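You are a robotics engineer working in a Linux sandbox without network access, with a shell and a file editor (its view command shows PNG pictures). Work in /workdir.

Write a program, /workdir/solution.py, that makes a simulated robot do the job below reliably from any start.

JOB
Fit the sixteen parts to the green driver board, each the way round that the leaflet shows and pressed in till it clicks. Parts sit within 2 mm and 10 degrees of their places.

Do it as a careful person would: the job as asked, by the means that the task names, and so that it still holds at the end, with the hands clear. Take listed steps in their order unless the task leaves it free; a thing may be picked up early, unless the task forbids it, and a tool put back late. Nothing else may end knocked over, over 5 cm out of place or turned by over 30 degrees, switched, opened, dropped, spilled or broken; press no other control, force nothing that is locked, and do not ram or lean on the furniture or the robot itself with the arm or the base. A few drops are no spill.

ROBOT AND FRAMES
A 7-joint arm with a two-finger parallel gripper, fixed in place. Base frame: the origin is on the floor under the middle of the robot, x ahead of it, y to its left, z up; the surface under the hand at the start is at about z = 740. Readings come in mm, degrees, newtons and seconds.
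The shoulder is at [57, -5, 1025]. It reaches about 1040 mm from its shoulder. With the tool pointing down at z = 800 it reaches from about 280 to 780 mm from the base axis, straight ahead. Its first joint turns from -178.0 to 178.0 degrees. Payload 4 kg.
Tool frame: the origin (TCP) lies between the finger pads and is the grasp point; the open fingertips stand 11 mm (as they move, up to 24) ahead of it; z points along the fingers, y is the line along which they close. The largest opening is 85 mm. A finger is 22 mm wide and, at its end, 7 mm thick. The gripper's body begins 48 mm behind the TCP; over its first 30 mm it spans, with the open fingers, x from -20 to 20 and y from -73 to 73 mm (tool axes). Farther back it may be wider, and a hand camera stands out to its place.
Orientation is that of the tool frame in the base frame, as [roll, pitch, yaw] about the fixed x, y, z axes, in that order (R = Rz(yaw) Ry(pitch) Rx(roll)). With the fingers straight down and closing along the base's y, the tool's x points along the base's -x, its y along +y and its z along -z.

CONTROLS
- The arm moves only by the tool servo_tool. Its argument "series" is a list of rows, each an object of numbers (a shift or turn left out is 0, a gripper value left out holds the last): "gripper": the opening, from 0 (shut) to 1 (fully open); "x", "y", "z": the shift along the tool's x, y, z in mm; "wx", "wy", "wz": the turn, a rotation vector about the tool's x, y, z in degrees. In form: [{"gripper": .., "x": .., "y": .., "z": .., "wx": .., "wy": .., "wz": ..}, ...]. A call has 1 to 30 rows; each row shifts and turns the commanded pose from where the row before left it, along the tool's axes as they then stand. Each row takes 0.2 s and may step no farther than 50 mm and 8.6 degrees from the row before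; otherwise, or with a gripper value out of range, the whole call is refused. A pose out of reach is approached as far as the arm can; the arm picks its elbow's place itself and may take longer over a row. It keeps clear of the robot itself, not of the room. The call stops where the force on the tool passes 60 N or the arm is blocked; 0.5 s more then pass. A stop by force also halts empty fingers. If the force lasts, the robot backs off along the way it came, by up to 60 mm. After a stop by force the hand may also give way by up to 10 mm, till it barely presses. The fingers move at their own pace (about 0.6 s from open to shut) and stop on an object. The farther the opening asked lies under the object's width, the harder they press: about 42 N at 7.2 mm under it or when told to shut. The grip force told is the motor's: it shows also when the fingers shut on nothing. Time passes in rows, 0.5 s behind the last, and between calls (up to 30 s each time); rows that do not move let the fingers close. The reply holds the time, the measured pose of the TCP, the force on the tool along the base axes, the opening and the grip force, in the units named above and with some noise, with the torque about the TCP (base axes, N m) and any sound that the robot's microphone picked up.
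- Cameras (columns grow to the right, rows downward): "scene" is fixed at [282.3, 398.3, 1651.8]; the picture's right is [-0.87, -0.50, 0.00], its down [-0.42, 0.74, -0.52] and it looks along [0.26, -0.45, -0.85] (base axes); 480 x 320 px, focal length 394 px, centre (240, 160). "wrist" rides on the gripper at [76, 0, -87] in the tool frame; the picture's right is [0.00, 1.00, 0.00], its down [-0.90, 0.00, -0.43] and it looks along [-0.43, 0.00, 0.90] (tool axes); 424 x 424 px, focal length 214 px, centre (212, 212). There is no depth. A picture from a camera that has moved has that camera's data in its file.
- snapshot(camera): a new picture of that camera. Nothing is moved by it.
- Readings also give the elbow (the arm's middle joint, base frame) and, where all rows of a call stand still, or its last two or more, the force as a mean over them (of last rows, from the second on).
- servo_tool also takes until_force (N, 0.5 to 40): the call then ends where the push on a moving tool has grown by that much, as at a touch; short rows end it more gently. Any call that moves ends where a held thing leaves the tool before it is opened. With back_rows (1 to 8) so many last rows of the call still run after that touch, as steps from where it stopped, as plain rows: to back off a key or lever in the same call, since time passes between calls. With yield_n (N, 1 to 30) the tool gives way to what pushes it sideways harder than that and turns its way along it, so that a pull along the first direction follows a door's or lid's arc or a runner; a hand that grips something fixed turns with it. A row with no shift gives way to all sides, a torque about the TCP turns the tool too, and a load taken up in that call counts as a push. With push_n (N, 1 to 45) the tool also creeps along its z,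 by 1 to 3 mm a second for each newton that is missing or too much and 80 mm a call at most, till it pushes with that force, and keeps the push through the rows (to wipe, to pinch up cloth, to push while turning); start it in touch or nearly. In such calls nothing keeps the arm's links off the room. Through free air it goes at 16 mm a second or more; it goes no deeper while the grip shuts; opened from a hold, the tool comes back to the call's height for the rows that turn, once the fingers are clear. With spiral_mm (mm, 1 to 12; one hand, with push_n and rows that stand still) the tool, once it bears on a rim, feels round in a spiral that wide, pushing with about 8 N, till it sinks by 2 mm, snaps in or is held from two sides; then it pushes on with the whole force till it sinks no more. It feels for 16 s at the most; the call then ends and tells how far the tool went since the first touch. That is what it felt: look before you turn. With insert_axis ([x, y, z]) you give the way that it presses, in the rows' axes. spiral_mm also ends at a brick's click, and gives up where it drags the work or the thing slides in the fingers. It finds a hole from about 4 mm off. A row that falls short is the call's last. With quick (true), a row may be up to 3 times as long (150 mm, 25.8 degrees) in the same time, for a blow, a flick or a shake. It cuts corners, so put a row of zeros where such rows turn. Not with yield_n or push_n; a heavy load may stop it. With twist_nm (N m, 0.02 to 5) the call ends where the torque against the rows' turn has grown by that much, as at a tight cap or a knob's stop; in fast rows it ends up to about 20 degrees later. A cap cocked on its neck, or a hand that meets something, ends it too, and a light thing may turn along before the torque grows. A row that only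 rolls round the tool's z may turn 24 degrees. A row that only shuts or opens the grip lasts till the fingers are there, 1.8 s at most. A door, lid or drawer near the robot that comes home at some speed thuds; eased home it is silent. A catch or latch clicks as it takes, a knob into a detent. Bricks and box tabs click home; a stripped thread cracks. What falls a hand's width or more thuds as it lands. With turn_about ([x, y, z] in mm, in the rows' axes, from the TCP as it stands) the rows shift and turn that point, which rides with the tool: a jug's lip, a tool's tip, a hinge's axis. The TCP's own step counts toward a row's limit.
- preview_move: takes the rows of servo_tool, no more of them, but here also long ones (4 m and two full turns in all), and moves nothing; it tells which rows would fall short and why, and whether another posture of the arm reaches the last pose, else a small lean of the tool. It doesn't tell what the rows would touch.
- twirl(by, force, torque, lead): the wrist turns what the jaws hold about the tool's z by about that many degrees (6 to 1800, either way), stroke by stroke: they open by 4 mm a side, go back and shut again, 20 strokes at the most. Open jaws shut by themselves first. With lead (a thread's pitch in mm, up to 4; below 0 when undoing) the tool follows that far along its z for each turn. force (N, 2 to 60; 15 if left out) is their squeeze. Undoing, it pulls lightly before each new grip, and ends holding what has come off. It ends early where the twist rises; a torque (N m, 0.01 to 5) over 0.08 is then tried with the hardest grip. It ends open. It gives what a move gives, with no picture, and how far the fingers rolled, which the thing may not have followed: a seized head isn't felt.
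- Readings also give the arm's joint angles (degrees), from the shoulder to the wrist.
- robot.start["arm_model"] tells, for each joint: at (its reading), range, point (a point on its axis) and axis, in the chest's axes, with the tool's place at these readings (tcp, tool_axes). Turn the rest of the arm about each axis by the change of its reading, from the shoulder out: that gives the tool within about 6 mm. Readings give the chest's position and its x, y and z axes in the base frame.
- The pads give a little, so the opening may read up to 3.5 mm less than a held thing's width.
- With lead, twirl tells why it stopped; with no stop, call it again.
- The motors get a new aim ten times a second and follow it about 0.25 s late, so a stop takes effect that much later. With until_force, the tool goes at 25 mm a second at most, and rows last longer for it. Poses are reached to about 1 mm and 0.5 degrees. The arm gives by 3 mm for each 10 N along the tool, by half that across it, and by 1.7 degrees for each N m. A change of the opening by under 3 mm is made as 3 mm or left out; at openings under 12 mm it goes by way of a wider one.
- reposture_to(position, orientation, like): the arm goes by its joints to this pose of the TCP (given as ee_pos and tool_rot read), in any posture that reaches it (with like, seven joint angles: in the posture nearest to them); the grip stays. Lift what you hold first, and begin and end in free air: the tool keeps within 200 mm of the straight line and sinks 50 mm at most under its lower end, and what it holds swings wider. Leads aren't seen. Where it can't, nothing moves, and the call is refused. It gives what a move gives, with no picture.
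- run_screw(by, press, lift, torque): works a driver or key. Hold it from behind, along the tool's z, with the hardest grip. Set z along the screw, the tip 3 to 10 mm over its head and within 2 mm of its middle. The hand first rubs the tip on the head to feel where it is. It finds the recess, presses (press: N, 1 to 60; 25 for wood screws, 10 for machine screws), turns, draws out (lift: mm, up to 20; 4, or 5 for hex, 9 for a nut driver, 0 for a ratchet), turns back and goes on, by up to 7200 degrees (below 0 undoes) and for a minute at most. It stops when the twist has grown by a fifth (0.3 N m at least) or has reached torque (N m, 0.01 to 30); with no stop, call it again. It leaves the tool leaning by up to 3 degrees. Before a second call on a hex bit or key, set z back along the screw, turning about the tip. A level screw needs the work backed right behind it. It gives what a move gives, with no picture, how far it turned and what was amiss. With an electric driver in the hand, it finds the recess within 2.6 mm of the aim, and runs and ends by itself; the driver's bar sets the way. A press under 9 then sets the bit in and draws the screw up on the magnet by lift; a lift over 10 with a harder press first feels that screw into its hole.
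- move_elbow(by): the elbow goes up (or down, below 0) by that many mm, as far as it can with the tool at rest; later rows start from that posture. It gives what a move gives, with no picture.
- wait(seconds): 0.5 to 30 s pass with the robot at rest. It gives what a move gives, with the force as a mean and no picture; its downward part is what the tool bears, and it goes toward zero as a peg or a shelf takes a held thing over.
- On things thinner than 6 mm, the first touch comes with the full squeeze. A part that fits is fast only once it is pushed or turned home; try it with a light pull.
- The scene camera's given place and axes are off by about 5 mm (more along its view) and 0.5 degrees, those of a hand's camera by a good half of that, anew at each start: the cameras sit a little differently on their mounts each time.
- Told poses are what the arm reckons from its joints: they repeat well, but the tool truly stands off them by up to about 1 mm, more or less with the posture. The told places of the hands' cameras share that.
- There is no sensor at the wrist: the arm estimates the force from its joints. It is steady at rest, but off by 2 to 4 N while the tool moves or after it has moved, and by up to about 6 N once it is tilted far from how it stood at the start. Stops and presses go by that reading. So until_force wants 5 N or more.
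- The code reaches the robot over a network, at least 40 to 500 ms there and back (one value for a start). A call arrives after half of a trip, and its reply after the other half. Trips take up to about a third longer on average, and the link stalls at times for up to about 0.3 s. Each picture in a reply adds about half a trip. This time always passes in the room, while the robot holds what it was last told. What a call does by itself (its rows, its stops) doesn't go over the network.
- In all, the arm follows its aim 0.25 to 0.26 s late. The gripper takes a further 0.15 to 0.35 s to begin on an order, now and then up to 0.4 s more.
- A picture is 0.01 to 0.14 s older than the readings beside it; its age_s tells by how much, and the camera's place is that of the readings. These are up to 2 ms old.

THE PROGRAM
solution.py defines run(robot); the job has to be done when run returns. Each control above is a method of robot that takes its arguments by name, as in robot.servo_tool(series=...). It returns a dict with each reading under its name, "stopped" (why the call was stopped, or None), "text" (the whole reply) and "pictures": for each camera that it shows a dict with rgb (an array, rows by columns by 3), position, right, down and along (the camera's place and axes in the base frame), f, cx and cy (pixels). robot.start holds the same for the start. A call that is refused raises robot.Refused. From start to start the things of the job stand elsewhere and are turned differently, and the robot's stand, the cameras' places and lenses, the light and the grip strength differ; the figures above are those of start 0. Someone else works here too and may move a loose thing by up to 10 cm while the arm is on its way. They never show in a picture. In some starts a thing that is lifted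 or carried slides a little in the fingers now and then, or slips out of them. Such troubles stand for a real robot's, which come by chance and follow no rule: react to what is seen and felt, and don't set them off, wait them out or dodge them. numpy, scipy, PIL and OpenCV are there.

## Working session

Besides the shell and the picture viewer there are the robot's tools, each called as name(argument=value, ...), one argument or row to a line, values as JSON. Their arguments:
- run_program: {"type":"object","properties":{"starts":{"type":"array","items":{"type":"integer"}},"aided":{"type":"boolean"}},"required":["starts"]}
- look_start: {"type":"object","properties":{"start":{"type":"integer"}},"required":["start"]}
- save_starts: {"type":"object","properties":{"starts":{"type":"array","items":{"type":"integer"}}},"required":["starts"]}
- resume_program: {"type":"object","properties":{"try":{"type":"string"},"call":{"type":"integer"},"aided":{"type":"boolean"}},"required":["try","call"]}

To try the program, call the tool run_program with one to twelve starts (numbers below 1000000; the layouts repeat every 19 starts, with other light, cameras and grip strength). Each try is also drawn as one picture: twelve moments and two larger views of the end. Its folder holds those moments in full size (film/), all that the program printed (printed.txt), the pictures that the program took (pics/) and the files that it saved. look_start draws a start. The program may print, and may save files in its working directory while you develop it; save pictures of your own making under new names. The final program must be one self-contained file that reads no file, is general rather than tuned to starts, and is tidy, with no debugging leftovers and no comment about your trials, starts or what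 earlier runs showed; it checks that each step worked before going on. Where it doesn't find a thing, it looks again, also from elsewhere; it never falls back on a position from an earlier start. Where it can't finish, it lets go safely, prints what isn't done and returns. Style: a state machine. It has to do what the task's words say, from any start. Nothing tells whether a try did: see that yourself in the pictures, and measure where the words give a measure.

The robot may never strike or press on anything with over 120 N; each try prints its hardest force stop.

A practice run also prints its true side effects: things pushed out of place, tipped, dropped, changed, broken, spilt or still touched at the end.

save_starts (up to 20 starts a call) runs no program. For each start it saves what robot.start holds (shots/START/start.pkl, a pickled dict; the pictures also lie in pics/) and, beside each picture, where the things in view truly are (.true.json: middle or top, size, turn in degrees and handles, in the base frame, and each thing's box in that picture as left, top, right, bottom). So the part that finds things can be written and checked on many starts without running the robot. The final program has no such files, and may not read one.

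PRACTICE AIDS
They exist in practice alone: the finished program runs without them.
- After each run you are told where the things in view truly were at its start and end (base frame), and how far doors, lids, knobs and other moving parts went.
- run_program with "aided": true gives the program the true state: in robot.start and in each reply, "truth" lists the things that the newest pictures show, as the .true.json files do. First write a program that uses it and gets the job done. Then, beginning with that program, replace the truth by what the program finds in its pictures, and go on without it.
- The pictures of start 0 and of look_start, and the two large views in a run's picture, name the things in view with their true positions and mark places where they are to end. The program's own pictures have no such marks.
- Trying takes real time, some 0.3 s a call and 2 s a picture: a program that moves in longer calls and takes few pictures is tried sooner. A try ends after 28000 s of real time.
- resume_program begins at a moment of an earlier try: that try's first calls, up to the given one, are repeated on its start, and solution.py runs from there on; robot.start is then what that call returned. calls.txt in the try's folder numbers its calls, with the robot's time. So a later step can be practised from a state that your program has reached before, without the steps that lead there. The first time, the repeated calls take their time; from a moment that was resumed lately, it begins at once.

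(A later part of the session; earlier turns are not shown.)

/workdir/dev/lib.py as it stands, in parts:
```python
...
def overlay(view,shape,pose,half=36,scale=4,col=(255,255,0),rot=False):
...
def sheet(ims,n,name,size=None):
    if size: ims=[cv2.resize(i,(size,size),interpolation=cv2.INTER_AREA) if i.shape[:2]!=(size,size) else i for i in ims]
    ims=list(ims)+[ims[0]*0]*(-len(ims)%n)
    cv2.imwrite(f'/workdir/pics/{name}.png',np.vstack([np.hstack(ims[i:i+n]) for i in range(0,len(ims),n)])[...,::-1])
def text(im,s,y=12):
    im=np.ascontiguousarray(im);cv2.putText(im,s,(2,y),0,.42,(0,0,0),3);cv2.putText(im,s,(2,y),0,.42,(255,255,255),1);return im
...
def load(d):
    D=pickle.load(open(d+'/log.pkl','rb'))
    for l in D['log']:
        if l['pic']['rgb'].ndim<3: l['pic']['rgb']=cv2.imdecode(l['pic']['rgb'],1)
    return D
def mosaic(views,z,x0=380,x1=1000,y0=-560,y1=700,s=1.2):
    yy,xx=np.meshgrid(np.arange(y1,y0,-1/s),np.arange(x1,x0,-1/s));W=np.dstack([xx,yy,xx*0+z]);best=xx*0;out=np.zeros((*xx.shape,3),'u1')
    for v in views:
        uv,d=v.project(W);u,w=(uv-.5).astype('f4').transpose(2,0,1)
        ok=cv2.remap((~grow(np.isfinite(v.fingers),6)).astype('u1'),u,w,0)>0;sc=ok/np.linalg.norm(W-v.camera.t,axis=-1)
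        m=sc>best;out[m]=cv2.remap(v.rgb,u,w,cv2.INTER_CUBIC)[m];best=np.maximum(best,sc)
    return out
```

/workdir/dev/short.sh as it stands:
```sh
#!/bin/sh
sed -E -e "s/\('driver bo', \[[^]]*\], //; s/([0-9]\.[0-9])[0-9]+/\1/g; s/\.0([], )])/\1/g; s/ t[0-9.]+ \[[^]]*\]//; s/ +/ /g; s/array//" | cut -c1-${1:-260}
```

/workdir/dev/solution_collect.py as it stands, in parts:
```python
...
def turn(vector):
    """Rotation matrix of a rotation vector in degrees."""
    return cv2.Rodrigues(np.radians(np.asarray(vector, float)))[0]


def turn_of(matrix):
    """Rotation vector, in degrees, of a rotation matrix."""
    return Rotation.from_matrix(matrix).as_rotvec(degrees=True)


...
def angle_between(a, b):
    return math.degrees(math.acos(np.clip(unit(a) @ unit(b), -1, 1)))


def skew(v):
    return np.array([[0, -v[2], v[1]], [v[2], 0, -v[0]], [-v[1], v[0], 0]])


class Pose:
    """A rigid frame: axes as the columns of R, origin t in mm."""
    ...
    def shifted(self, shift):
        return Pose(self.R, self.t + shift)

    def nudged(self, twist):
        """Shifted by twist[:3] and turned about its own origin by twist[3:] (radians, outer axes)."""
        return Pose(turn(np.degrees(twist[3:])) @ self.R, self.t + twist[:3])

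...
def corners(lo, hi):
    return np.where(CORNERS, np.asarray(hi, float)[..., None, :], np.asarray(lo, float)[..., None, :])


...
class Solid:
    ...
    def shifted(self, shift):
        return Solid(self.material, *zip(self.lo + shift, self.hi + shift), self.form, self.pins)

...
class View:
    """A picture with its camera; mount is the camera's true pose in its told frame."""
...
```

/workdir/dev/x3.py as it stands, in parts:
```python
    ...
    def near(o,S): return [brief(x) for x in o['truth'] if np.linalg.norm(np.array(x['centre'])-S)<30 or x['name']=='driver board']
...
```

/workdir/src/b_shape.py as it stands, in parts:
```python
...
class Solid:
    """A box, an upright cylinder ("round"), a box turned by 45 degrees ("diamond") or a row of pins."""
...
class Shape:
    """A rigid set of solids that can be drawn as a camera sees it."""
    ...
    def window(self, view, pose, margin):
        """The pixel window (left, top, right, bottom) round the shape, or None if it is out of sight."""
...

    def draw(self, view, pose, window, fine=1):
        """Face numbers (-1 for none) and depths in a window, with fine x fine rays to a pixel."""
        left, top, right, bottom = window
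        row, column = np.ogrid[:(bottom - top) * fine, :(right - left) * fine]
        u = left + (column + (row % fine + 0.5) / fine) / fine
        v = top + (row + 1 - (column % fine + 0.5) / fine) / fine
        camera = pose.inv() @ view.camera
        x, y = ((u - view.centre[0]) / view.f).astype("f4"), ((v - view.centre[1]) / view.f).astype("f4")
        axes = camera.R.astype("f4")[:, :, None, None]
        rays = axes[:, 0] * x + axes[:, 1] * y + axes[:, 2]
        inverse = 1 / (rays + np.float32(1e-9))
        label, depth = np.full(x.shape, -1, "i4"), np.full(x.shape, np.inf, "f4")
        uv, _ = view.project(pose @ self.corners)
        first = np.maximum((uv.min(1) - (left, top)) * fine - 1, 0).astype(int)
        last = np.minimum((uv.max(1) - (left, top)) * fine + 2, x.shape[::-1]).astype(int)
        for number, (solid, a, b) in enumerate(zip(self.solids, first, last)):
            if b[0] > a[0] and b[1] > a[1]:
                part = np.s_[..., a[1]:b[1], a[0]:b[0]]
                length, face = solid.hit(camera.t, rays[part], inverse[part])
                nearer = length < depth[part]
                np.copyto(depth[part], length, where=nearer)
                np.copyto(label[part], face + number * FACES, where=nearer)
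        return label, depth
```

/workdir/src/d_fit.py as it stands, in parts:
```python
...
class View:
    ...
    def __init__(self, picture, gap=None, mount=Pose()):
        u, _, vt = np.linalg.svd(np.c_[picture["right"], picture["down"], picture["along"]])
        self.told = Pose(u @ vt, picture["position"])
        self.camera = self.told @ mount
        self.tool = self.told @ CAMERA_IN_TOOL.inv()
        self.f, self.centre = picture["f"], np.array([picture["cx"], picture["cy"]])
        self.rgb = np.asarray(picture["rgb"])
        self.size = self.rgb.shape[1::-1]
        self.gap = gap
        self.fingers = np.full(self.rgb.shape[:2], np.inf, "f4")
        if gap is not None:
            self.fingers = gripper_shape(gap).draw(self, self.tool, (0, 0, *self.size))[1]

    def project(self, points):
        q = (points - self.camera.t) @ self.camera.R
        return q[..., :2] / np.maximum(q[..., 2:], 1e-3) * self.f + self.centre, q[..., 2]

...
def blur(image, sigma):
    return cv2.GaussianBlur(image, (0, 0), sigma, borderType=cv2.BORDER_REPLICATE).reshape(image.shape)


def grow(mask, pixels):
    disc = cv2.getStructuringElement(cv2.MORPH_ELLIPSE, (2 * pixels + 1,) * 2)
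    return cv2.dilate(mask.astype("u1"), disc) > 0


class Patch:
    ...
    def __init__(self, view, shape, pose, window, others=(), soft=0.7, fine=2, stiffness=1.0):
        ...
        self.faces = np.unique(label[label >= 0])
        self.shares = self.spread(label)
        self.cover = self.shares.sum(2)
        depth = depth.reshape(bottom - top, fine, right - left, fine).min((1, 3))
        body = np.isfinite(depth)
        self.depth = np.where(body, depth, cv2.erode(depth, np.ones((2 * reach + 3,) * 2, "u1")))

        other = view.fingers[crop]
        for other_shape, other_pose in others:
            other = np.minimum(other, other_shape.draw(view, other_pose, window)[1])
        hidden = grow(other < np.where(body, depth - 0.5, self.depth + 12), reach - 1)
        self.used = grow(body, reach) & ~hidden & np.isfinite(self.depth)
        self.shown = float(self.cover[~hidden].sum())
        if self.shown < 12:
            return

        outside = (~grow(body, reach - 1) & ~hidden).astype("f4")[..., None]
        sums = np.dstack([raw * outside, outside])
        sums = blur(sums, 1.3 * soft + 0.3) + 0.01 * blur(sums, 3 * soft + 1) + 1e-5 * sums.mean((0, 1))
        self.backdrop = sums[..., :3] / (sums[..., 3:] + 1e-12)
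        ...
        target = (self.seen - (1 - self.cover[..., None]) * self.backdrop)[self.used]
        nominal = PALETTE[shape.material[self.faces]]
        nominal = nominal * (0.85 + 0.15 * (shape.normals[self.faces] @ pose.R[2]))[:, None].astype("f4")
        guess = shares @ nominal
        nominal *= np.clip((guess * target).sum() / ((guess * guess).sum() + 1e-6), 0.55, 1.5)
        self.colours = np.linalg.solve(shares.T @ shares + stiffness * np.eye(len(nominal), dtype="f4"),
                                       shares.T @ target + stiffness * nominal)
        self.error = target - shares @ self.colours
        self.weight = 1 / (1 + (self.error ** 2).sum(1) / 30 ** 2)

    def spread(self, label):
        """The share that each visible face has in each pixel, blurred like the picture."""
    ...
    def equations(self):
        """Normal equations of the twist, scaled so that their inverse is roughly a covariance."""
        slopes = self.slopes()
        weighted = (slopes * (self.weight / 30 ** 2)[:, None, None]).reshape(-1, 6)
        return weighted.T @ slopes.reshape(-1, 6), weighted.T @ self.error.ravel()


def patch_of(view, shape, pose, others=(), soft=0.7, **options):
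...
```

```bash
cd /workdir && for s in 0 7; do echo == $s; grep -v -E "^(lean|in hand|  (shut|after|up40))" runs/013_start$s/x.txt | dev/short.sh 330; done
```

```text
== 0
ctrl ('controlle', [762, -160, 756], -137, 0, [749, 763]) -> [ 434.6 -174.8 766. ]
 spiral off [-3. -0.9 -8.3] 2.9 F [-1.5 -0.7 0.9] gap 18.3 41.6 stopped in row 10: it sank and bears again, or is held from two sides; the commanded pose is now the measured one {'the tool went since the first touch': [-2.1, -1.4, -2.5], 'stopped in row 10': 'it sank and bears again, or is held from two sides; the commanded pose
 depth -0.3 dt 10.0
[59, 0, [749, 773]), ('controlle', [434, -177, 777], 59, 2, [769, 785])]
 press 12 [-3.5 0.6 12.1] depth -4 None None
 press 17 [-3.8 0.1 17.5] depth -5.5 None None
 press 22 [-6. 1. 23.5] depth -6.6 snap None
[59, 0, [749, 773]), ('controlle', [434, -176, 774], 59, 1, [766, 781])]
chip ('pulse tim', [693, 250, 760], -136, 0, [755, 765]) -> [ 463.4 -126.8 766. ]
 spiral off [-3. -0.6 -7.8] 2.6 F [-0.2 -1.7 1.9] gap 16.8 41.9 stopped in row 10: it sank and bears again, or is held from two sides; the commanded pose is now the measured one {'the tool went since the first touch': [-2, -0.9, -0.4], 'stopped in row 10': 'it sank and bears again, or is held from two sides; the commanded pose i
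 depth 0.2 dt 9.2
[59, 0, [749, 773]), ('pulse tim', [462, -129, 779], 59, 8, [772, 787])]
 press 12 [-3.9 -0.1 11.9] depth 0.8 None None
 press 17 [-5. 0.3 16.4] depth 0.3 None None
 press 22 [-4.8 3.5 21.3] depth -0.2 None None
 press 27 [-6. 2.6 27.2] depth -4 snap None
[59, 0, [749, 773]), ('pulse tim', [463, -128, 771], 58, 1, [766, 777])]
power ('power mod', [694, -102, 759], -63, 0, [749, 769]) -> [494.3 -77.1 766. ]
 spiral off [-0.5 0.1 -5.2] 0.2 F [-7.5 -3.1 9.7] gap 20.7 41.5 {'the tool went since the first touch': [-0.2, -0.4, -4.8], 'heard': 'snap'}
 depth 2.7 dt 17.5
[59, 0, [749, 773]), ('power mod', [494, -77, 777], 59, 1, [767, 787])]
 press 12 [-4.4 -1.4 11.1] depth 1 None None
 press 17 [-5.8 -0.8 17.3] depth 0.7 None None
 press 22 [-7. -1.1 21.8] depth 0.6 None None
 press 27 [-6.9 -1.8 26.4] depth 0.2 None None
 press 32 [-8.8 -1.5 32.5] depth 0 None None
[59, 0, [749, 773]), ('power mod', [494, -77, 777], 59, 0, [766, 787])]
drv ('motor dri', [742, 79, 759], 28, 0, [749, 770]) -> [ 477.7 -209.4 766. ]
 spiral off [-3.1 -1.2 -7.3] 1.2 F [ 2.1 -1.7 2.2] gap 15.6 42.2 stopped in row 10: it sank and bears again, or is held from two sides; the commanded pose is now the measured one {'the tool went since the first touch': [-2.8, -0.5, -1.4], 'stopped in row 10': 'it sank and bears again, or is held from two sides; the commanded pos
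 depth 0.7 dt 12.3
[59, 0, [749, 773]), ('motor dri', [477, -210, 778], 59, 0, [768, 789])]
 press 12 [-4.6 0.8 11.6] depth -0.8 None None
 press 17 [-6.6 1. 17.6] depth -1.6 snap None
[59, 0, [749, 773]), ('motor dri', [477, -210, 777], 59, 0, [767, 788])]
drv ('motor dri', [623, 54, 759], 152, 0, [749, 770]) -> [ 498.3 -175.2 766. ]
 spiral off [-2.6 -0.7 -5.1] 2.1 F [ 0.8 -0.5 1.4] gap 15.6 41.7 stopped in row 10: it sank and bears again, or is held from two sides; the commanded pose is now the measured one {'the tool went since the first touch': [-2, -0.1, 0.5], 'stopped in row 10': 'it sank and bears again, or is held from two sides; the commanded pose i
 depth 2.9 dt 8.5
[59, 0, [749, 773]), ('motor dri', [498, -176, 778], 59, 0, [768, 789])]
 press 12 [-1. 1. 11.9] depth 2 None None
 press 17 [-2.7 1.6 17.4] depth 1.7 None None
 press 22 [-3.8 -0.5 22.1] depth 0.2 snap None
[59, 0, [749, 773]), ('motor dri', [498, -176, 777], 59, 0, [767, 788])]
plug ('terminal ', [610, 298, 759], 2, 0, [749, 769]) -> [ 515.4 -232.1 766. ]
 spiral off [-0.2 0.4 -8.1] 2.7 F [-1.2 -0.3 2.3] gap 16 41.7 stopped in row 10: it sank and bears again, or is held from two sides; the commanded pose is now the measured one {'the tool went since the first touch': [-0.8, 0.9, -5.3], 'heard': 'snap', 'stopped in row 10': 'it sank and bears again, or is held from two sides; the 
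 depth -0 dt 10.1
[59, 0, [749, 773]), ('terminal ', [516, -233, 776], 59, 2, [766, 787])]
plug ('terminal ', [610, 331, 750], -118, 0, [740, 760]) -> [ 536.1 -197.8 766. ]
 spiral off [-1.4 0.3 -7.7] 1.7 F [-2. -0.7 2. ] gap 16 42 stopped in row 10: it sank and bears again, or is held from two sides; the commanded pose is now the measured one {'the tool went since the first touch': [-1.2, 0.1, -5.7], 'heard': 'snap', 'stopped in row 10': 'it sank and bears again, or is held from two sides; the com
 depth 0.3 dt 12.0
[59, 0, [749, 773]), ('terminal ', [537, -199, 776], 60, 2, [766, 787])]
relay ('relay', [798, -55, 765], -114, 0, [749, 781]) -> [572.1 -67.8 766. ]
 spiral off [ 0.5 2.7 -5.1] 3.3 F [ 0.9 -11.3 5.6] gap 12.9 41.9 {'the tool went since the first touch': [0.1, 2.6, -2.9]}
 depth 3.2 dt 17.5
[59, 0, [749, 773]), ('relay', [572, -66, 786], 59, 7, [768, 803])]
relay ('relay', [794, -369, 765], 150, 0, [749, 781]) -> [603. -86.4 766. ]
 spiral off [-0.3 -0.2 -4.8] 1.1 F [ 2.6 -2.3 7.2] gap 12.9 41.8 {'the tool went since the first touch': [-0.4, -0.1, -2.5]}
 depth 3.2 dt 17.5
[59, 0, [749, 773]), ('relay', [602, -86, 785], 59, 3, [769, 802])]
== 7
ctrl ('controlle', [663, 280, 762], -65, 0, [755, 769]) -> [498.1 95.3 766. ]
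 spiral off [-2.9 0. -5.6] 1.6 F [ 0.2 -1.1 2.6] gap 18.4 39 stopped in row 10: it sank and bears again, or is held from two sides; the commanded pose is now the measured one {'the tool went since the first touch': [-2.4, -0.7, -1.4], 'stopped in row 10': 'it sank and bears again, or is held from two sides; the commanded pose is
 depth 2.4 dt 9.7
[24, 0, [749, 773]), ('controlle', [496, 94, 778], 24, 1, [770, 785])]
 press 12 [-1.9 -1.6 11.1] depth 1.3 None None
 press 17 [-3.3 0. 16.5] depth -1.6 snap None
[24, 0, [749, 773]), ('controlle', [497, 95, 774], 24, 0, [766, 781])]
power ('power mod', [743, -79, 759], 3, 0, [749, 769]) -> [602.3 141.6 766. ]
 spiral off [-1.9 -1. -2.1] 2 F [-0.3 -2.1 2.1] gap 20.8 38.9 stopped in row 10: it sank and bears again, or is held from two sides; the commanded pose is now the measured one {'the tool went since the first touch': [-2, -1.3, -2.3], 'stopped in row 10': 'it sank and bears again, or is held from two sides; the commanded pose is 
 depth 5.9 dt 10.5
[24, 0, [749, 773]), ('power mod', [601, 141, 780], 24, 2, [769, 790])]
 press 12 [ 0.4 -0.8 11. ] depth 4.1 None None
 press 17 [-1.5 -1.2 16.1] depth 4.1 None None
 press 22 [-6.3 -2.6 22. ] depth 1.5 snap None
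[24, 0, [749, 773]), ('power mod', [602, 141, 777], 24, 0, [766, 787])]
drv ('motor dri', [782, 207, 759], -126, 0, [749, 770]) -> [512.8 42.7 766. ]
 spiral off [-2.8 -0.9 -5. ] 1.5 F [ 0.2 -1.2 4.3] gap 15.6 39 stopped in row 10: it sank and bears again, or is held from two sides; the commanded pose is now the measured one {'the tool went since the first touch': [-1.4, -0.7, 0], 'stopped in row 10': 'it sank and bears again, or is held from two sides; the commanded pose is 
 depth 3 dt 9.0
[24, 0, [749, 773]), ('motor dri', [512, 42, 778], 22, 0, [768, 789])]
 press 12 [-0.9 0.1 14.1] depth 1.7 None None
 press 17 [-1.1 0.4 17.6] depth 1.5 None None
 press 22 [-3.5 -1.1 22.7] depth 0.6 snap None
[24, 0, [749, 773]), ('motor dri', [512, 42, 777], 23, 0, [767, 788])]
drv ('motor dri', [620, 408, 759], -53, 0, [749, 770]) -> [549.3 58.9 766. ]
 spiral off [-1.5 0.8 -4.9] 0.8 F [-1.3 -3.3 1.6] gap 15.6 38.7 stopped in row 10: it sank and bears again, or is held from two sides; the commanded pose is now the measured one {'the tool went since the first touch': [-1.6, 0.8, -3.4], 'stopped in row 10': 'it sank and bears again, or is held from two sides; the commanded pose 
 depth 3.1 dt 13.0
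[24, 0, [749, 773]), ('motor dri', [549, 58, 778], 24, 0, [768, 789])]
 press 12 [-2.8 -0.9 12. ] depth 2.7 None None
 press 17 [-4.3 0.1 17.3] depth 1.5 snap None
[24, 0, [749, 773]), ('motor dri', [549, 58, 777], 24, 0, [767, 788])]
plug ('terminal ', [570, 328, 765], -123, 0, [755, 775]) -> [530.7 2.5 766. ]
 spiral off [-3.2 -0.4 -8.1] 2.8 F [-0.7 -0.7 1.4] gap 16 39.2 stopped in row 10: it sank and bears again, or is held from two sides; the commanded pose is now the measured one {'the tool went since the first touch': [-3.1, 0, -5.4], 'heard': 'snap', 'stopped in row 10': 'it sank and bears again, or is held from two sides; the c
 depth -0 dt 10.6
[24, 0, [749, 773]), ('terminal ', [530, 1, 776], 24, 1, [766, 787])]
plug ('terminal ', [473, 300, 750], -107, 0, [740, 760]) -> [567.2 18.7 766. ]
 spiral off [-2.7 1.5 -6.5] 3.6 F [-1.3 2.2 2.3] gap 16 39.1 stopped in row 10: it sank and bears again, or is held from two sides; the commanded pose is now the measured one {'the tool went since the first touch': [-2.6, 0.9, -5.7], 'heard': 'snap', 'stopped in row 10': 'it sank and bears again, or is held from two sides; the c
 depth 1.5 dt 9.6
[24, 0, [749, 773]), ('terminal ', [567, 17, 776], 24, 2, [766, 786])]
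relay ('relay', [761, 1, 765], -69, 0, [749, 781]) -> [671.3 104.5 766. ]
 STOP line off [ 0.5 0.1 -0.2] 0.1 F [-0.4 0.4 0.7] gap 0 31.1 stopped in row 3: the held thing left the tool; the commanded pose is now the measured one {'stopped in row 3': 'the held thing left the tool; the commanded pose is now the measured one'}
relay ('relay', [646, -230, 771], 7, 0, [755, 787]) -> [686. 71.6 766. ]
 spiral off [-1.7 -0.9 -6.9] 2.3 F [ 0.4 -0.5 0.9] gap 12.8 38.6 stopped in row 10: it sank and bears again, or is held from two sides; the commanded pose is now the measured one {'the tool went since the first touch': [-2.3, -0.3, -4.7], 'heard': 'snap', 'stopped in row 10': 'it sank and bears again, or is held from two sides; 
 depth 1.1 dt 11.1
[24, 0, [749, 773]), ('relay', [685, 70, 783], 24, 2, [767, 800])]
```

```bash
cd /workdir
cat > dev/v2.py <<'EOF'
from lib import *
ds=sorted(glob.glob('runs/00[789]_start*'),key=lambda d:int(d.split('start')[1]));ims=[]
for d in ds:
    D=load(d);vs=[View(l['pic'],l['gap']) for l in D['log'] if l['tag']=='survey']
    ims.append(text(mosaic(vs,749,x0=300,x1=1050,y0=-620,y1=760,s=.33),d[-2:]))
sheet(ims,4,'a')
EOF
python3 dev/v2.py
```

```text
(no output)
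```

View /workdir/pics/a.png

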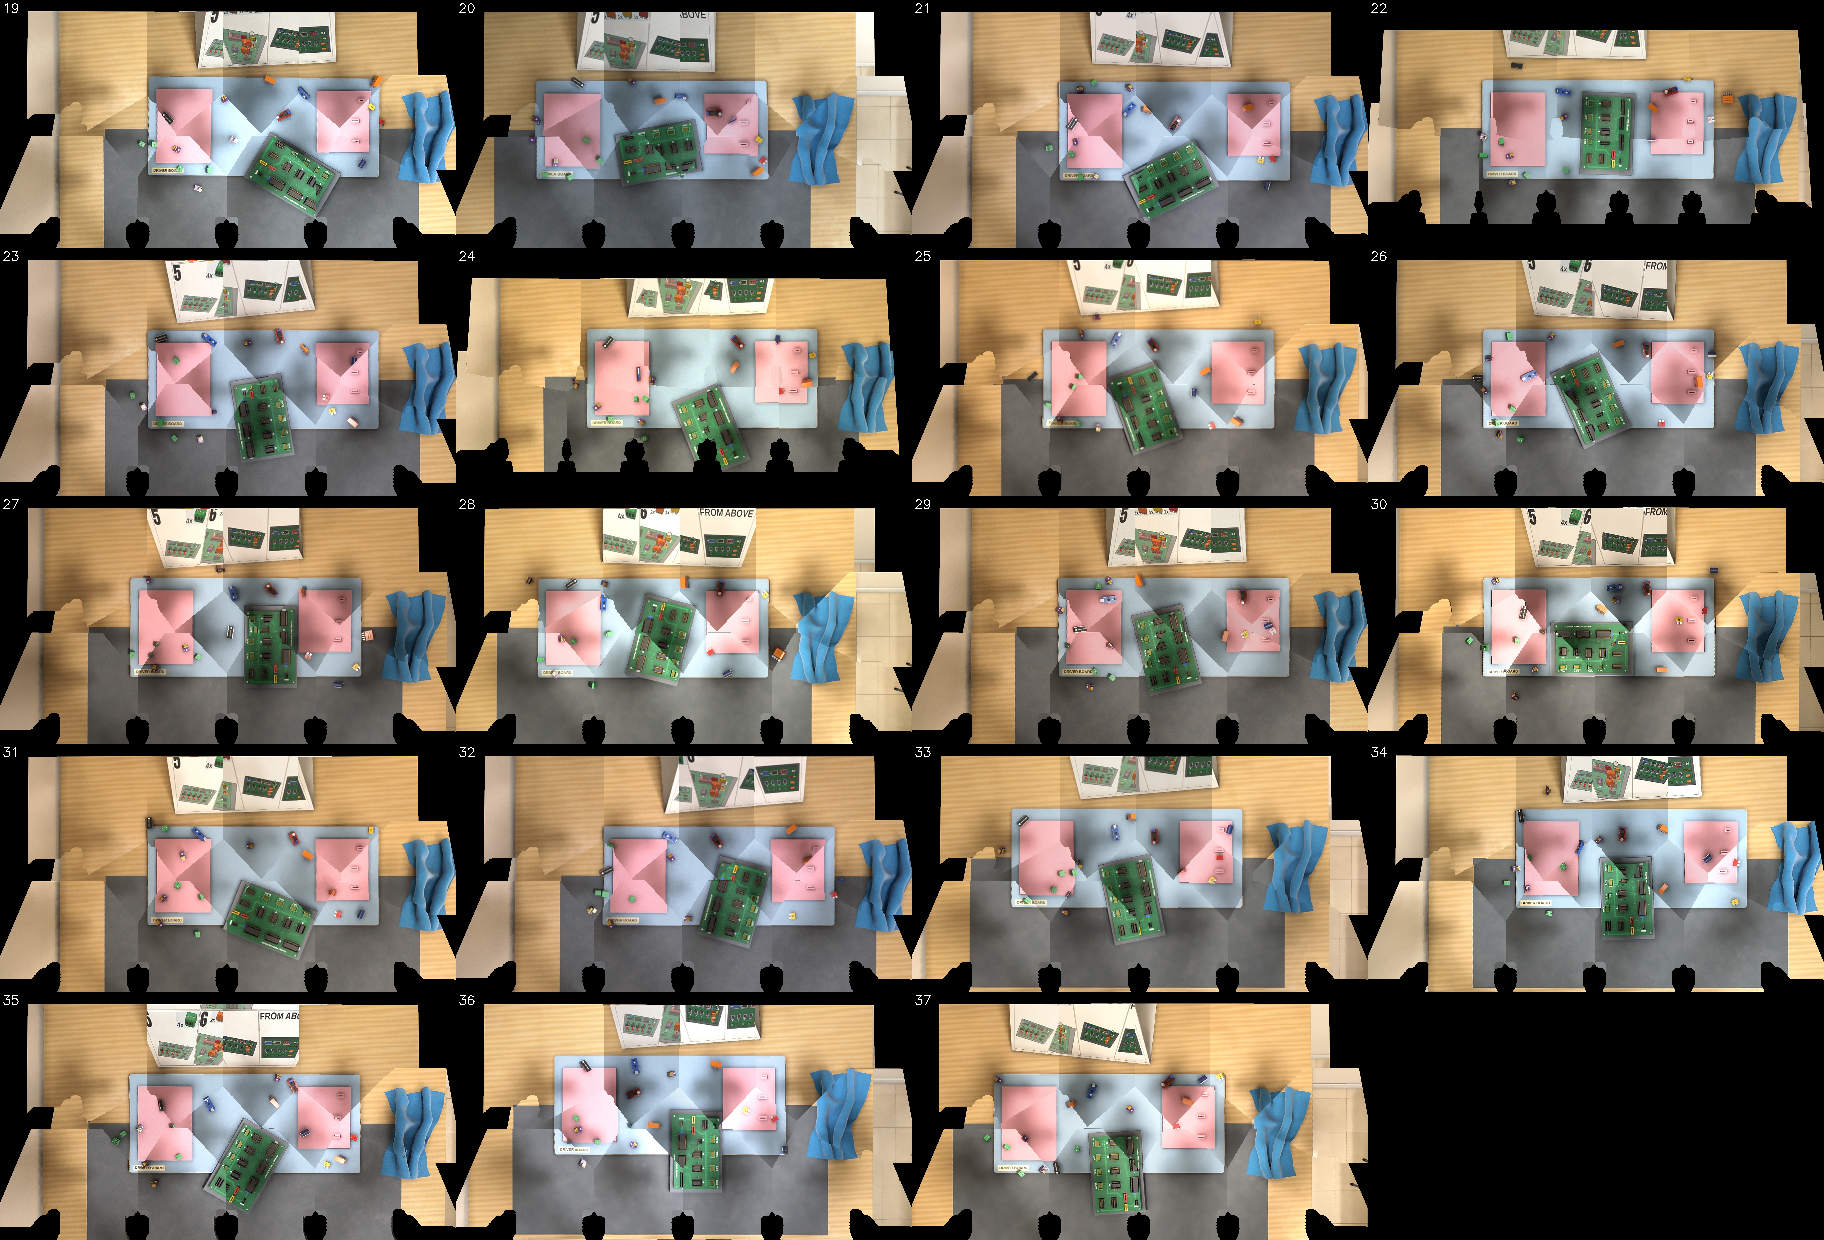

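```bash
cd /workdir && cat > src/c_things.py <<'EOF'
# --------------------------------------------------------------------------- the parts and the board
#
# A part's origin lies at its pin tips, and its axes are those of the board when it is fitted as the leaflet shows.
# The board's x runs to the right and its y up in the leaflet's view from above; z = 0 is the top of the sockets.

def pair(make):
    return [solid for side in (1, -1) for solid in make(side)]


def header(length, row, reach, count):
    """The two pin rows under a module, along x."""
    return pair(lambda s: [Solid("black", length, (s * row - 1.27, s * row + 1.27), (5.9, 8.6)),
                           Solid("gold", reach, (s * row - 0.32, s * row + 0.32), (0, 10.6), pins=(count, 0.64))])


def fuse(colour):
    return [Solid(colour, 9.3, 1.85, (6.1, 17.75)), Solid(colour, 9.4, 2.4, (17.75, 19.1)),
            Solid("metal", 7.25, 0.35, (0, 6.1), pins=(2, 5.2))]


SHAPES = {kind: Shape(solids) for kind, solids in {
    "controller": [Solid("blue", 21.8, 9.1, (8.6, 10.15)), *header(18.65, 7.5, 16.6, 14),
                   Solid("metal", (-24, -14.4), 4, (10.15, 14)), Solid("black", 4.7, 4.7, (10.15, 11.3), "diamond"),
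                   Solid("white", (8.1, 12.25), 1.85, (10.15, 12.25)), Solid("black", (15.3, 18.7), 2.7, (10.15, 11.5))],
    "chip": [Solid("black", 17.8, 6.8, (5.9, 10.5)), Solid("white", (-16.2, -10.9), 2.65, (9.5, 10.6), "round"),
             Solid("white", (-7, 14), 1.2, (9.5, 10.52), pins=(11, 0.9)),
             *pair(lambda s: [Solid("metal", 16.7, (s * 7.6, s * 8), (0, 5.9), pins=(14, 0.5)),
                              Solid("metal", 17.1, (s * 6.8, s * 8), (5.4, 8.4), pins=(14, 1.3))])],
    "capacitor": [Solid("navy", 7.9, 7.9, (5.8, 29.6), "round"), Solid("metal", 6.3, 6.3, (28.6, 29.7), "round"),
                  Solid("white", (-4.9, 8.1), 6.5, (5.85, 29.55), "round"), Solid("white", (3.9, 7.7), 2.6, (28.6, 29.8)),
                  Solid("metal", 4.3, 0.45, (0, 5.8), pins=(2, 0.9))],
    "power module": [Solid("red", 21.3, 10.25, (8.6, 10.4)), *header(18.75, 8.8, 17, 14),
                     Solid("metal", (-20, -12.1), 3.95, (10.4, 20.3), "round"), Solid("black", (-10.3, -1.7), 4.4, (10.4, 14.2)),
                     Solid("black", (1.15, 13.05), 5.8, (10.4, 16.9)), Solid("blue", (15, 19.6), 4.65, (10.4, 20.2))],
    "driver": [Solid("purple", 7.7, 9.95, (8.3, 10.2)), Solid("gold", 4.65, (-0.3, 9.2), (10.2, 20.55)),
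               Solid("white", 2.05, (-8.9, -4.8), (10.2, 12.3), "round"),
               *pair(lambda s: [Solid("black", (s * 5, s * 7.55), 9.7, (5.9, 8.3)),
                                Solid("gold", (s * 5.95, s * 6.6), 8.5, (0, 10.6), pins=(8, 0.64))])],
    "plug": [Solid("green", 7.8, (-7.5, 5.2), (6.1, 19.7)), Solid("green", 6.75, 3.8, (0, 6.1)),
             Solid("black", 6.7, (-7.55, -7.4), (8.7, 15.3), pins=(3, 3.3)),
             *[Solid("metal", (x - 1.4, x + 1.4), (-3, -0.2), (18.7, 19.9), "round") for x in (-5, 0, 5)]],
    "relay": [Solid("orange", 14.2, 6.4, (8.9, 31.6)), Solid("black", 14.2, 6.4, (6.7, 8.9)),
              *pair(lambda s: [Solid("metal", 11.1, (s * 3.65, s * 4.25), (0, 6.7), pins=(4, 2.3))])],
    "yellow fuse": fuse("yellow"),
    "red fuse": fuse("red"),
}.items()}


def socket_shape(colour, x, y, bar=0.0):
    """An open box of these half sizes, with a bar between its two grooves."""
    solids = [Solid("gold", x - 2.4, y - 2.4, (-6.9, -6.4))]
    for outer, inner, top in ((0, 1.25, 0), (1.25, 2.4, -0.6)):
        solids += pair(lambda s: [Solid(colour, x - outer, (s * (y - outer), s * (y - inner)), (-6.9, top)),
                                  Solid(colour, (s * (x - outer), s * (x - inner)), y - inner, (-6.9, top))])
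    if bar:
        solids.append(Solid(colour, *((x - 2.4, bar) if x > y else (bar, y - 2.4)), (-6.9, 0)))
    return Shape(solids)


class Socket:
    """A place on the board for one kind of part."""

    def __init__(self, kind, x, y, shape):
        self.kind, self.shape = kind, shape
        self.mouth, self.home = Pose(t=(x, y, 0)), Pose(t=(x, y, -6))


COLUMNS = (-89, -49, -9, 31)
SOCKETS = [
    Socket("controller", -81, 44, socket_shape("black", 21.75, 11.05, 5.65)),
    Socket("chip", -25, 44, socket_shape("black", 20.4, 11.1, 5.65)),
    Socket("capacitor", 85, 46, socket_shape("black", 7, 3.5)),
    Socket("power module", 33, 44, socket_shape("black", 21.8, 12.45, 6.95)),
    *[Socket("driver", x, -10, socket_shape("black", 9.9, 12.95, 4.45)) for x in COLUMNS],
    *[Socket("plug", x, -54, socket_shape("green", 9.85, 6.8)) for x in COLUMNS],
    Socket("yellow fuse", 95, 14, socket_shape("yellow", 10.2, 3.7)),
    Socket("red fuse", 67, 14, socket_shape("red", 10.2, 3.7)),
    *[Socket("relay", 81, y, socket_shape("black", 13.75, 7.3, 1.95)) for y in (-18, -54)],
]
EOF
cat >> src/d_fit.py <<'EOF'
def lever(origin, point):
    """Turns a twist about origin into the same twist about point."""
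    matrix = np.eye(6)
    matrix[:3, 3:] = -skew(point - origin)
    return matrix


EOF
cat > src/e_board.py <<'EOF'
# --------------------------------------------------------------------------- finding the board

TABLE, TRAY, FOAM, BOARD_TOP = 740.0, 749.0, 755.0, 773.0
CELL = 4.0
FIELD = np.stack(np.meshgrid(np.arange(240, 1040, CELL), np.arange(-680, 800, CELL), indexing="ij"), -1)


def tones(rgb):
    """Log brightness and the two log colour ratios (red and blue against green)."""
    logs = np.log(np.asarray(rgb, "f4") + 14)
    return np.stack([logs.mean(-1), logs[..., 0] - logs[..., 1], logs[..., 2] - logs[..., 1]], -1)


def sample(image, uv):
    return cv2.remap(image, (uv - 0.5).astype("f4"), None, cv2.INTER_LINEAR)


def from_above(views, z, test):
    """For each cell of the field at height z, the share of the views in which its colour passes the test."""
    votes = weights = 1e-3
    for view in views:
        uv, depth = view.project(np.dstack([FIELD, np.full(FIELD.shape[:2], z)]))
        clear = (~grow(np.isfinite(view.fingers), 6)).astype("f4")
        weight = sample(clear, uv) * (depth > 50) * (200 / np.maximum(depth, 50)) ** 2
        votes = votes + weight * sample(test(tones(blur(view.rgb, 1))).astype("f4"), uv)
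        weights = weights + weight
    return (votes / (weights + 0.02)).astype("f4")


def best_match(image, boxes, yaws, reach):
    """Where a pattern of weighted rectangles (weight, x, y, half x, half y) fits the field best: place, yaw, score."""
    steps = np.arange(-(reach // CELL), reach // CELL + 1) * CELL
    grid = np.stack(np.meshgrid(steps, steps, indexing="ij"), -1)
    best = (None, None, -math.inf)
    for yaw in yaws:
        local, pattern = grid @ turn(yaw * Z)[:2, :2], 0
        for weight, *box in boxes:
            pattern = pattern + weight * np.clip((box[2:] - np.abs(local - box[:2])) / CELL + 0.5, 0, 1).prod(-1)
        scores = cv2.filter2D(image, -1, pattern.astype("f4"), borderType=cv2.BORDER_CONSTANT) / np.maximum(pattern, 0).sum()
        cell = np.unravel_index(scores.argmax(), scores.shape)
        if scores[cell] > best[2]:
            best = (FIELD[cell], yaw, scores[cell])
    return best


def spot_board(views):
    """The rough pose of the board, from its green with the sockets as holes in it; None if it is not in the views."""
    green = from_above(views, BOARD_TOP - 5, lambda t: (t[..., 1] < -0.15) & (t[..., 2] < -0.1))
    boxes = [(2, 0, 0, 108, 70), (-1, 0, 0, 122, 84)]
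    boxes += [(-3, *s.mouth.t[:2], *s.shape.hi[:2]) for s in SOCKETS if s.kind != "plug"]
    _, yaw, _ = best_match(green, boxes, range(0, 360, 6), 150)
    place, yaw, score = best_match(green, boxes, yaw + np.arange(-4, 5), 150)
    return Pose(turn(yaw * Z), (*place, BOARD_TOP)) if score > 0.3 else None


def socket_patches(view, board, fitted, others, soft, limit):
    """Patches of the best seen sockets; fitted maps a socket to the pose of its part on the board."""
    uv, depth = view.project(board @ np.array([s.mouth.t for s in SOCKETS]))
    order = np.argsort(depth * [2 if s in fitted else 1 for s in SOCKETS])
    bodies = [(SHAPES[s.kind], board @ pose) for s, pose in fitted.items()] + list(others)
    patches = []
    for index in order:
        column, row = uv[index].astype(int)
        if len(patches) < limit and 0 <= column < view.size[0] and 0 <= row < view.size[1]:
            patch = patch_of(view, SOCKETS[index].shape, board @ SOCKETS[index].mouth, bodies, soft, stiffness=2 + 4 * soft ** 2)
            patches += [patch] if patch else []
    return patches


def fit_board(views, board, softs, fitted={}, others=(), calibrate=False, limit=10):
    """Refines the board's pose and, if asked, the camera's mount. Gives the pose, the mount and the mean misfit."""
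    mount = views[0].mount
    for soft in softs:
        matrix, vector = np.diag([0.05] * 3 + [300.0] * 3 + ([0.3] * 3 + [2e4] * 3) * calibrate), np.zeros(6 + 6 * calibrate)
        misfits = [1.0]
        for view in views:
            for patch in socket_patches(view, board, fitted, others, soft, limit):
                chain = lever(board.t, patch.pose.t)
                if calibrate:
                    chain = np.hstack([chain, -lever(view.camera.t, patch.pose.t) @ np.kron(np.eye(2), view.told.R)])
                a, b = patch.equations()
                matrix += chain.T @ a @ chain
                vector += chain.T @ b
                misfits.append(patch.misfit)
        step = np.linalg.solve(matrix, vector)
        board = board.nudged(step[:6])
        if calibrate:
            mount = mount.nudged(step[6:])
            for view in views:
                view.remount(mount)
    return board, mount, float(np.median(misfits))


EOF
python3 - <<'EOF'
s=open('src/d_fit.py').read()
s=s.replace('''        self.camera = self.told @ mount
        self.tool''','''        self.remount(mount)
        self.tool''')
s=s.replace('''    def project(self, points):''','''    def remount(self, mount):
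        self.mount, self.camera = mount, self.told @ mount

    def project(self, points):''')
s=s.replace('''        self.weight = 1 / (1 + (self.error ** 2).sum(1) / 30 ** 2)
''','''        self.weight = 1 / (1 + (self.error ** 2).sum(1) / 30 ** 2)
        self.misfit = -float(np.log(self.weight).mean())
''')
s=s.replace('''        for other_shape, other_pose in others:
            other = np.minimum(other, other_shape.draw(view, other_pose, window)[1])
''','''        for other_shape, other_pose in others:
            if other_shape.may_cover(view, other_pose, window):
                other = np.minimum(other, other_shape.draw(view, other_pose, window)[1])
''')
open('src/d_fit.py','w').write(s)
s=open('src/b_shape.py').read()
s=s.replace('''    def draw(self, view''','''    def may_cover(self, view, pose, window):
        uv, depth = view.project(pose @ corners(self.lo, self.hi))
        return depth.min() > 10 and (uv.min(0) < window[2:]).all() and (uv.max(0) > window[:2]).all()

    def draw(self, view''')
open('src/b_shape.py','w').write(s)
EOF
cat >> dev/lib.py <<'EOF'
DATA={int(d.split('start')[1]):d for d in glob.glob('/workdir/runs/00[789]_start*')}
KIND={'controller module':'controller','pulse timer chip':'chip','power module':'power module','capacitor':'capacitor','motor driver':'driver','terminal plug':'plug','relay':'relay','red fuse':'red fuse','yellow fuse':'yellow fuse'}
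def pmap(f,xs):
    import multiprocessing as mp
    with mp.get_context('fork').Pool(2) as p: return p.map(f,xs,1)
def pk(p): return (p.R,p.t)
EOF
cat > dev/b1.py <<'EOF'
from lib import *
def f(s):
    D=load(DATA[s]);vs=[View(l['pic'],l['gap']) for l in D['log'] if l['tag']=='survey'];bv=[View(l['pic'],l['gap']) for l in D['log'] if l['tag']=='board']
    T=[t for t in D['truth'] if t['name']=='driver board'][0];t0=time.time();b=spot_board(vs);t1=time.time()
    if not bv: bv=sorted(vs,key=lambda v:np.linalg.norm(v.camera.t-b.t))[:4]
    b0=b;near=sorted(vs,key=lambda v:np.linalg.norm(v.camera.t-b.t))[:3]
    b,_,_=fit_board(near,b,(2.5,2.5,1.5,1.5),limit=12)
    b,m,mis=fit_board(bv+near[:2],b,(2.5,2.5,1.5,1.5,1,.7,.7,.7),calibrate=True,limit=12);t2=time.time()
    b2,m2,_=fit_board(bv+near[:2],b,(.7,.7,.7),calibrate=True,limit=16)
    print(s,len(bv),'%.1f %.1f'%(t1-t0,t2-t1),b0.t-b2.t,'|',(b2@np.array([0,0,-12]))-T['centre'],round((math.degrees(math.atan2(b2.R[1,0],b2.R[0,0]))-T['yaw']+180)%360-180,1),round(angle_between(b2.R[:,2],Z),1),T['tilt'],'|',m2.t,turn_of(m2.R),round(mis,3),b2.t-b.t,flush=True)
    return s,(pk(b2),pk(m2))
pickle.dump(dict(pmap(f,sorted(DATA))),open('dev/cal.pkl','wb'))
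EOF
python3 dev/b1.py
```

```text
19 5 0.6 2.2 [ 2.22 -1.02 -2.71] | [3.8  0.95 2.71] -0.1 0.3 0 | [-2.08  3.23 -1.82] [-0.1   0.27  0.52] 0.445 [-0.17 -0.   -0.37]
20 5 0.6 2.2 [-0.57  2.   -1.25] | [2.37 0.08 1.26] 0.4 1.1 0 | [ 0.56 -2.76  4.71] [-0.47  0.06 -0.07] 0.206 [-0.21 -0.13 -0.23]
21 4 0.6 1.9 [-0.62  0.33  2.88] | [ 1.48 -1.25 -1.85] -0.5 4.1 4 | [-0.55 -0.8  -0.18] [0.12 0.26 0.07] 0.137 [-0.02 -0.01  0.03]
22 5 0.6 2.2 [ 4.21 -0.98  1.71] | [ 1.78 -0.04 -1.71] -0.1 0.1 0 | [-2.14  2.3  -1.85] [-0.34  0.33  0.18] 0.118 [ 0.02 -0.   -0.13]
24 3 0.6 1.6 [ 0.71 -1.22  7.44] | [ 1.86  0.14 -4.43] 0.4 2.8 3 | [ 1.37 -0.5   3.95] [-0.23 -0.23  0.48] 0.122 [-0.1  -0.03  0.37]
23 4 0.6 2.1 [-0.74 -0.27  4.71] | [-2.06 -0.7  -2.71] 0.2 1.0 1 | [-0.54 -2.83  4.62] [-0.08 -0.09 -0.02] 0.142 [ 0.04  0.   -0.22]
25 4 0.6 2.1 [ 0.11 -0.38  0.27] | [-1.95 -0.6   0.73] -0.2 0.8 1 | [-2.14  3.   -7.88] [0.11 0.23 0.05] 0.098 [ 0.12  0.04 -0.29]
26 5 0.6 2.2 [-1.38 -3.28 -1.25] | [-0.59 -0.73  1.25] -0.2 0.2 0 | [-0.59 -0.33 -2.67] [-0.25 -0.19 -0.19] 0.164 [-0.    0.    0.05]
27 5 0.5 2.0 [-1.34 -0.5   0.28] | [0.47 0.48 0.72] -0.3 0.6 1 | [-0.26 -0.79 -1.96] [-0.16  0.26  0.05] 0.109 [ 0.02 -0.05  0.04]
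28 5 0.5 2.0 [-1.35 -1.26 -0.92] | [-2.59 -0.6   0.92] -0.3 0.7 0 | [-1.5  -1.06 -3.62] [0.07 0.17 0.12] 0.253 [ 0.57  0.09 -0.56]
30 5 0.6 1.9 [-1.56 -2.35 -0.06] | [-0.43  0.35  0.06] 0.1 0.0 0 | [-2.67  1.83 -5.16] [ 0.1   0.12 -0.26] 0.232 [ 0.14  0.03 -0.13]
29 5 0.6 2.2 [0.65 3.42 0.95] | [0.49 0.57 0.05] 0.2 0.7 1 | [ 0.91 -0.13 -0.92] [ 0.02  0.32 -0.08] 0.156 [ 0.05 -0.08  0.04]
31 5 0.6 2.0 [-1.68 -0.21  0.05] | [-1.36 -1.76 -0.05] 0.2 0.3 0 | [-0.94 -2.2   1.44] [-0.05  0.21  0.03] 0.118 [ 0.02  0.01 -0.04]
32 5 0.5 2.1 [-2.3   2.49 -0.86] | [-0.52 -0.47  1.86] 0.3 0.9 1 | [ 1.01 -3.53  1.79] [ 0.11 -0.   -0.03] 0.125 [ 0.06 -0.    0.73]
33 4 0.6 1.9 [ 0.56 -0.67 -0.52] | [ 0.71 -2.34  2.52] 0.4 1.3 1 | [-0.38  3.19 -1.06] [ 0.4  -0.47  0.03] 0.195 [-0.04  0.27 -0.56]
34 4 0.6 1.9 [-1.35 -1.85  1.78] | [ 0.55 -0.18  0.22] 0.1 0.9 1 | [-0.09 -0.25  0.54] [ 0.02 -0.23 -0.16] 0.189 [ 0.01 -0.   -0.02]
35 5 0.6 2.3 [ 0.7   1.83 -0.26] | [-1.34  2.21  2.27] 0.2 1.7 2 | [ 1.42 -0.73 -4.67] [-0.41  0.06 -0.06] 0.331 [ 0.03 -0.28  0.69]
36 5 0.6 2.3 [ 2.79 -2.88  1.63] | [-0.53 -1.03  0.37] -0.3 1.3 1 | [0.5  2.25 1.  ] [-0.19 -0.25  0.04] 0.255 [-0.2   0.13 -0.21]
37 4 0.6 1.7 [-1.78 -1.12  2.37] | [ 1.01  0.11 -0.37] -0.5 1.1 1 | [-0.75 -1.98 -1.98] [-0.1  -0.1   0.16] 0.17 [ 0.04  0.02 -0.02]
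```

```bash
cd /workdir && cat > dev/b2.py <<'EOF'
from lib import *
C=pickle.load(open('dev/cal.pkl','rb'));ims=[]
BS=Shape([q.shifted(s.mouth.t) for s in SOCKETS for q in s.shape.solids[1:5]])
for s in (19,20,25):
    D=load(DATA[s]);b,m=(Pose(*p) for p in C[s]);T=[t for t in D['truth'] if t['name']=='driver board'][0]
    vs=[View(l['pic'],l['gap'],m) for l in D['log'] if l['tag']=='survey'];bv=[View(l['pic'],l['gap'],m) for l in D['log'] if l['tag']=='board']
    near=sorted(vs,key=lambda v:np.linalg.norm(v.camera.t-b.t))[:2];print(s,vs[0].f,[l['pic'].get('age_s') for l in D['log'] if l['tag']=='board'])
    for v in bv+near:
        q,_,mis=fit_board([v],b,(2.5,2.5,1.5,1.5,1,1,.7,.7,.7,.7),limit=16)
        print('  ',v.camera.t,q.t-b.t,turn_of(q.R@b.R.T),round(mis,3))
    ims+=[overlay(v,BS,b,half=150,scale=2) for v in (bv[0],bv[2],near[0])]
sheet(ims,3,'a')
EOF
python3 dev/b2.py
```

```text
19 214.4 [0.03, 0.03, 0.015, 0.041, 0.031]
   [ 447.   -130.72  948.1 ] [-3.92  1.21 -1.56] [-4.74 -8.02  0.06] 0.576
   [ 485.49 -144.06  923.03] [-1.71 -2.65 -1.19] [-0.5  -0.39 -0.02] 0.405
   [ 478.43 -115.58  947.82] [-0.43 -0.39  0.92] [0.23 0.11 0.07] 0.232
   [505.37 -99.91 923.01] [-2.1   2.89 -0.2 ] [ 0.01 -0.26  0.06] 0.22
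   [476.07 -98.75 947.44] [-2.3  -0.46  0.5 ] [-0.48 -2.05  0.26] 0.431
   [ 550.06  -58.43 1002.03] [0.25 0.03 0.07] [-0.13  0.09  0.14] 0.223
   [ 650.35 -156.03 1002.28] [0.17 0.2  0.88] [0.63 1.38 0.37] 0.321
20 214.4 [0.023, 0.042, 0.024, 0.034, 0.033]
   [523.7  107.77 940.75] [-2.   -4.52 -1.69] [ 2.73 -4.78  0.27] 0.236
   [580.25 118.81 915.16] [ 0.17 -2.83 -0.8 ] [ 0.16 -1.66 -0.09] 0.128
   [588.97 146.01 940.58] [-0.31  0.17 -0.01] [-0.1  -0.75  0.02] 0.082
   [553.68 161.34 915.86] [-3.51  0.77  0.62] [ 0.28 -2.88 -0.13] 0.125
   [515.77 147.32 939.61] [-1.46 -1.66 -0.47] [-0.66 -2.23 -0.29] 0.229
   [551.39 208.55 995.66] [ 0.16 -0.15 -0.75] [-0.35 -0.72 -0.04] 0.073
   [651.87  99.63 994.67] [0.04 0.05 0.57] [0.25 0.38 0.07] 0.111
25 214.4 [0.103, 0.119, 0.122, 0.125]
   [474.49  24.22 953.41] [ 0.    0.06 -0.05] [-0.    0.07  0.05] 0.103
   [536.63  29.3  928.4 ] [-0.05  0.03 -0.1 ] [-0.24 -0.12  0.01] 0.112
   [557.06  57.61 953.28] [ 0.01  0.15 -0.16] [-0.2  -0.18 -0.07] 0.098
   [487.05  66.12 952.62] [ 0.13 -0.1  -0.42] [-0.02 -0.22 -0.  ] 0.114
   [ 648.88  102.14 1008.5 ] [-0.02 -0.02 -0.2 ] [-0.44  0.5  -0.02] 0.102
   [ 551.16  -57.96 1008.51] [ 0.17 -0.64  0.48] [0.99 0.95 0.34] 0.125
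```

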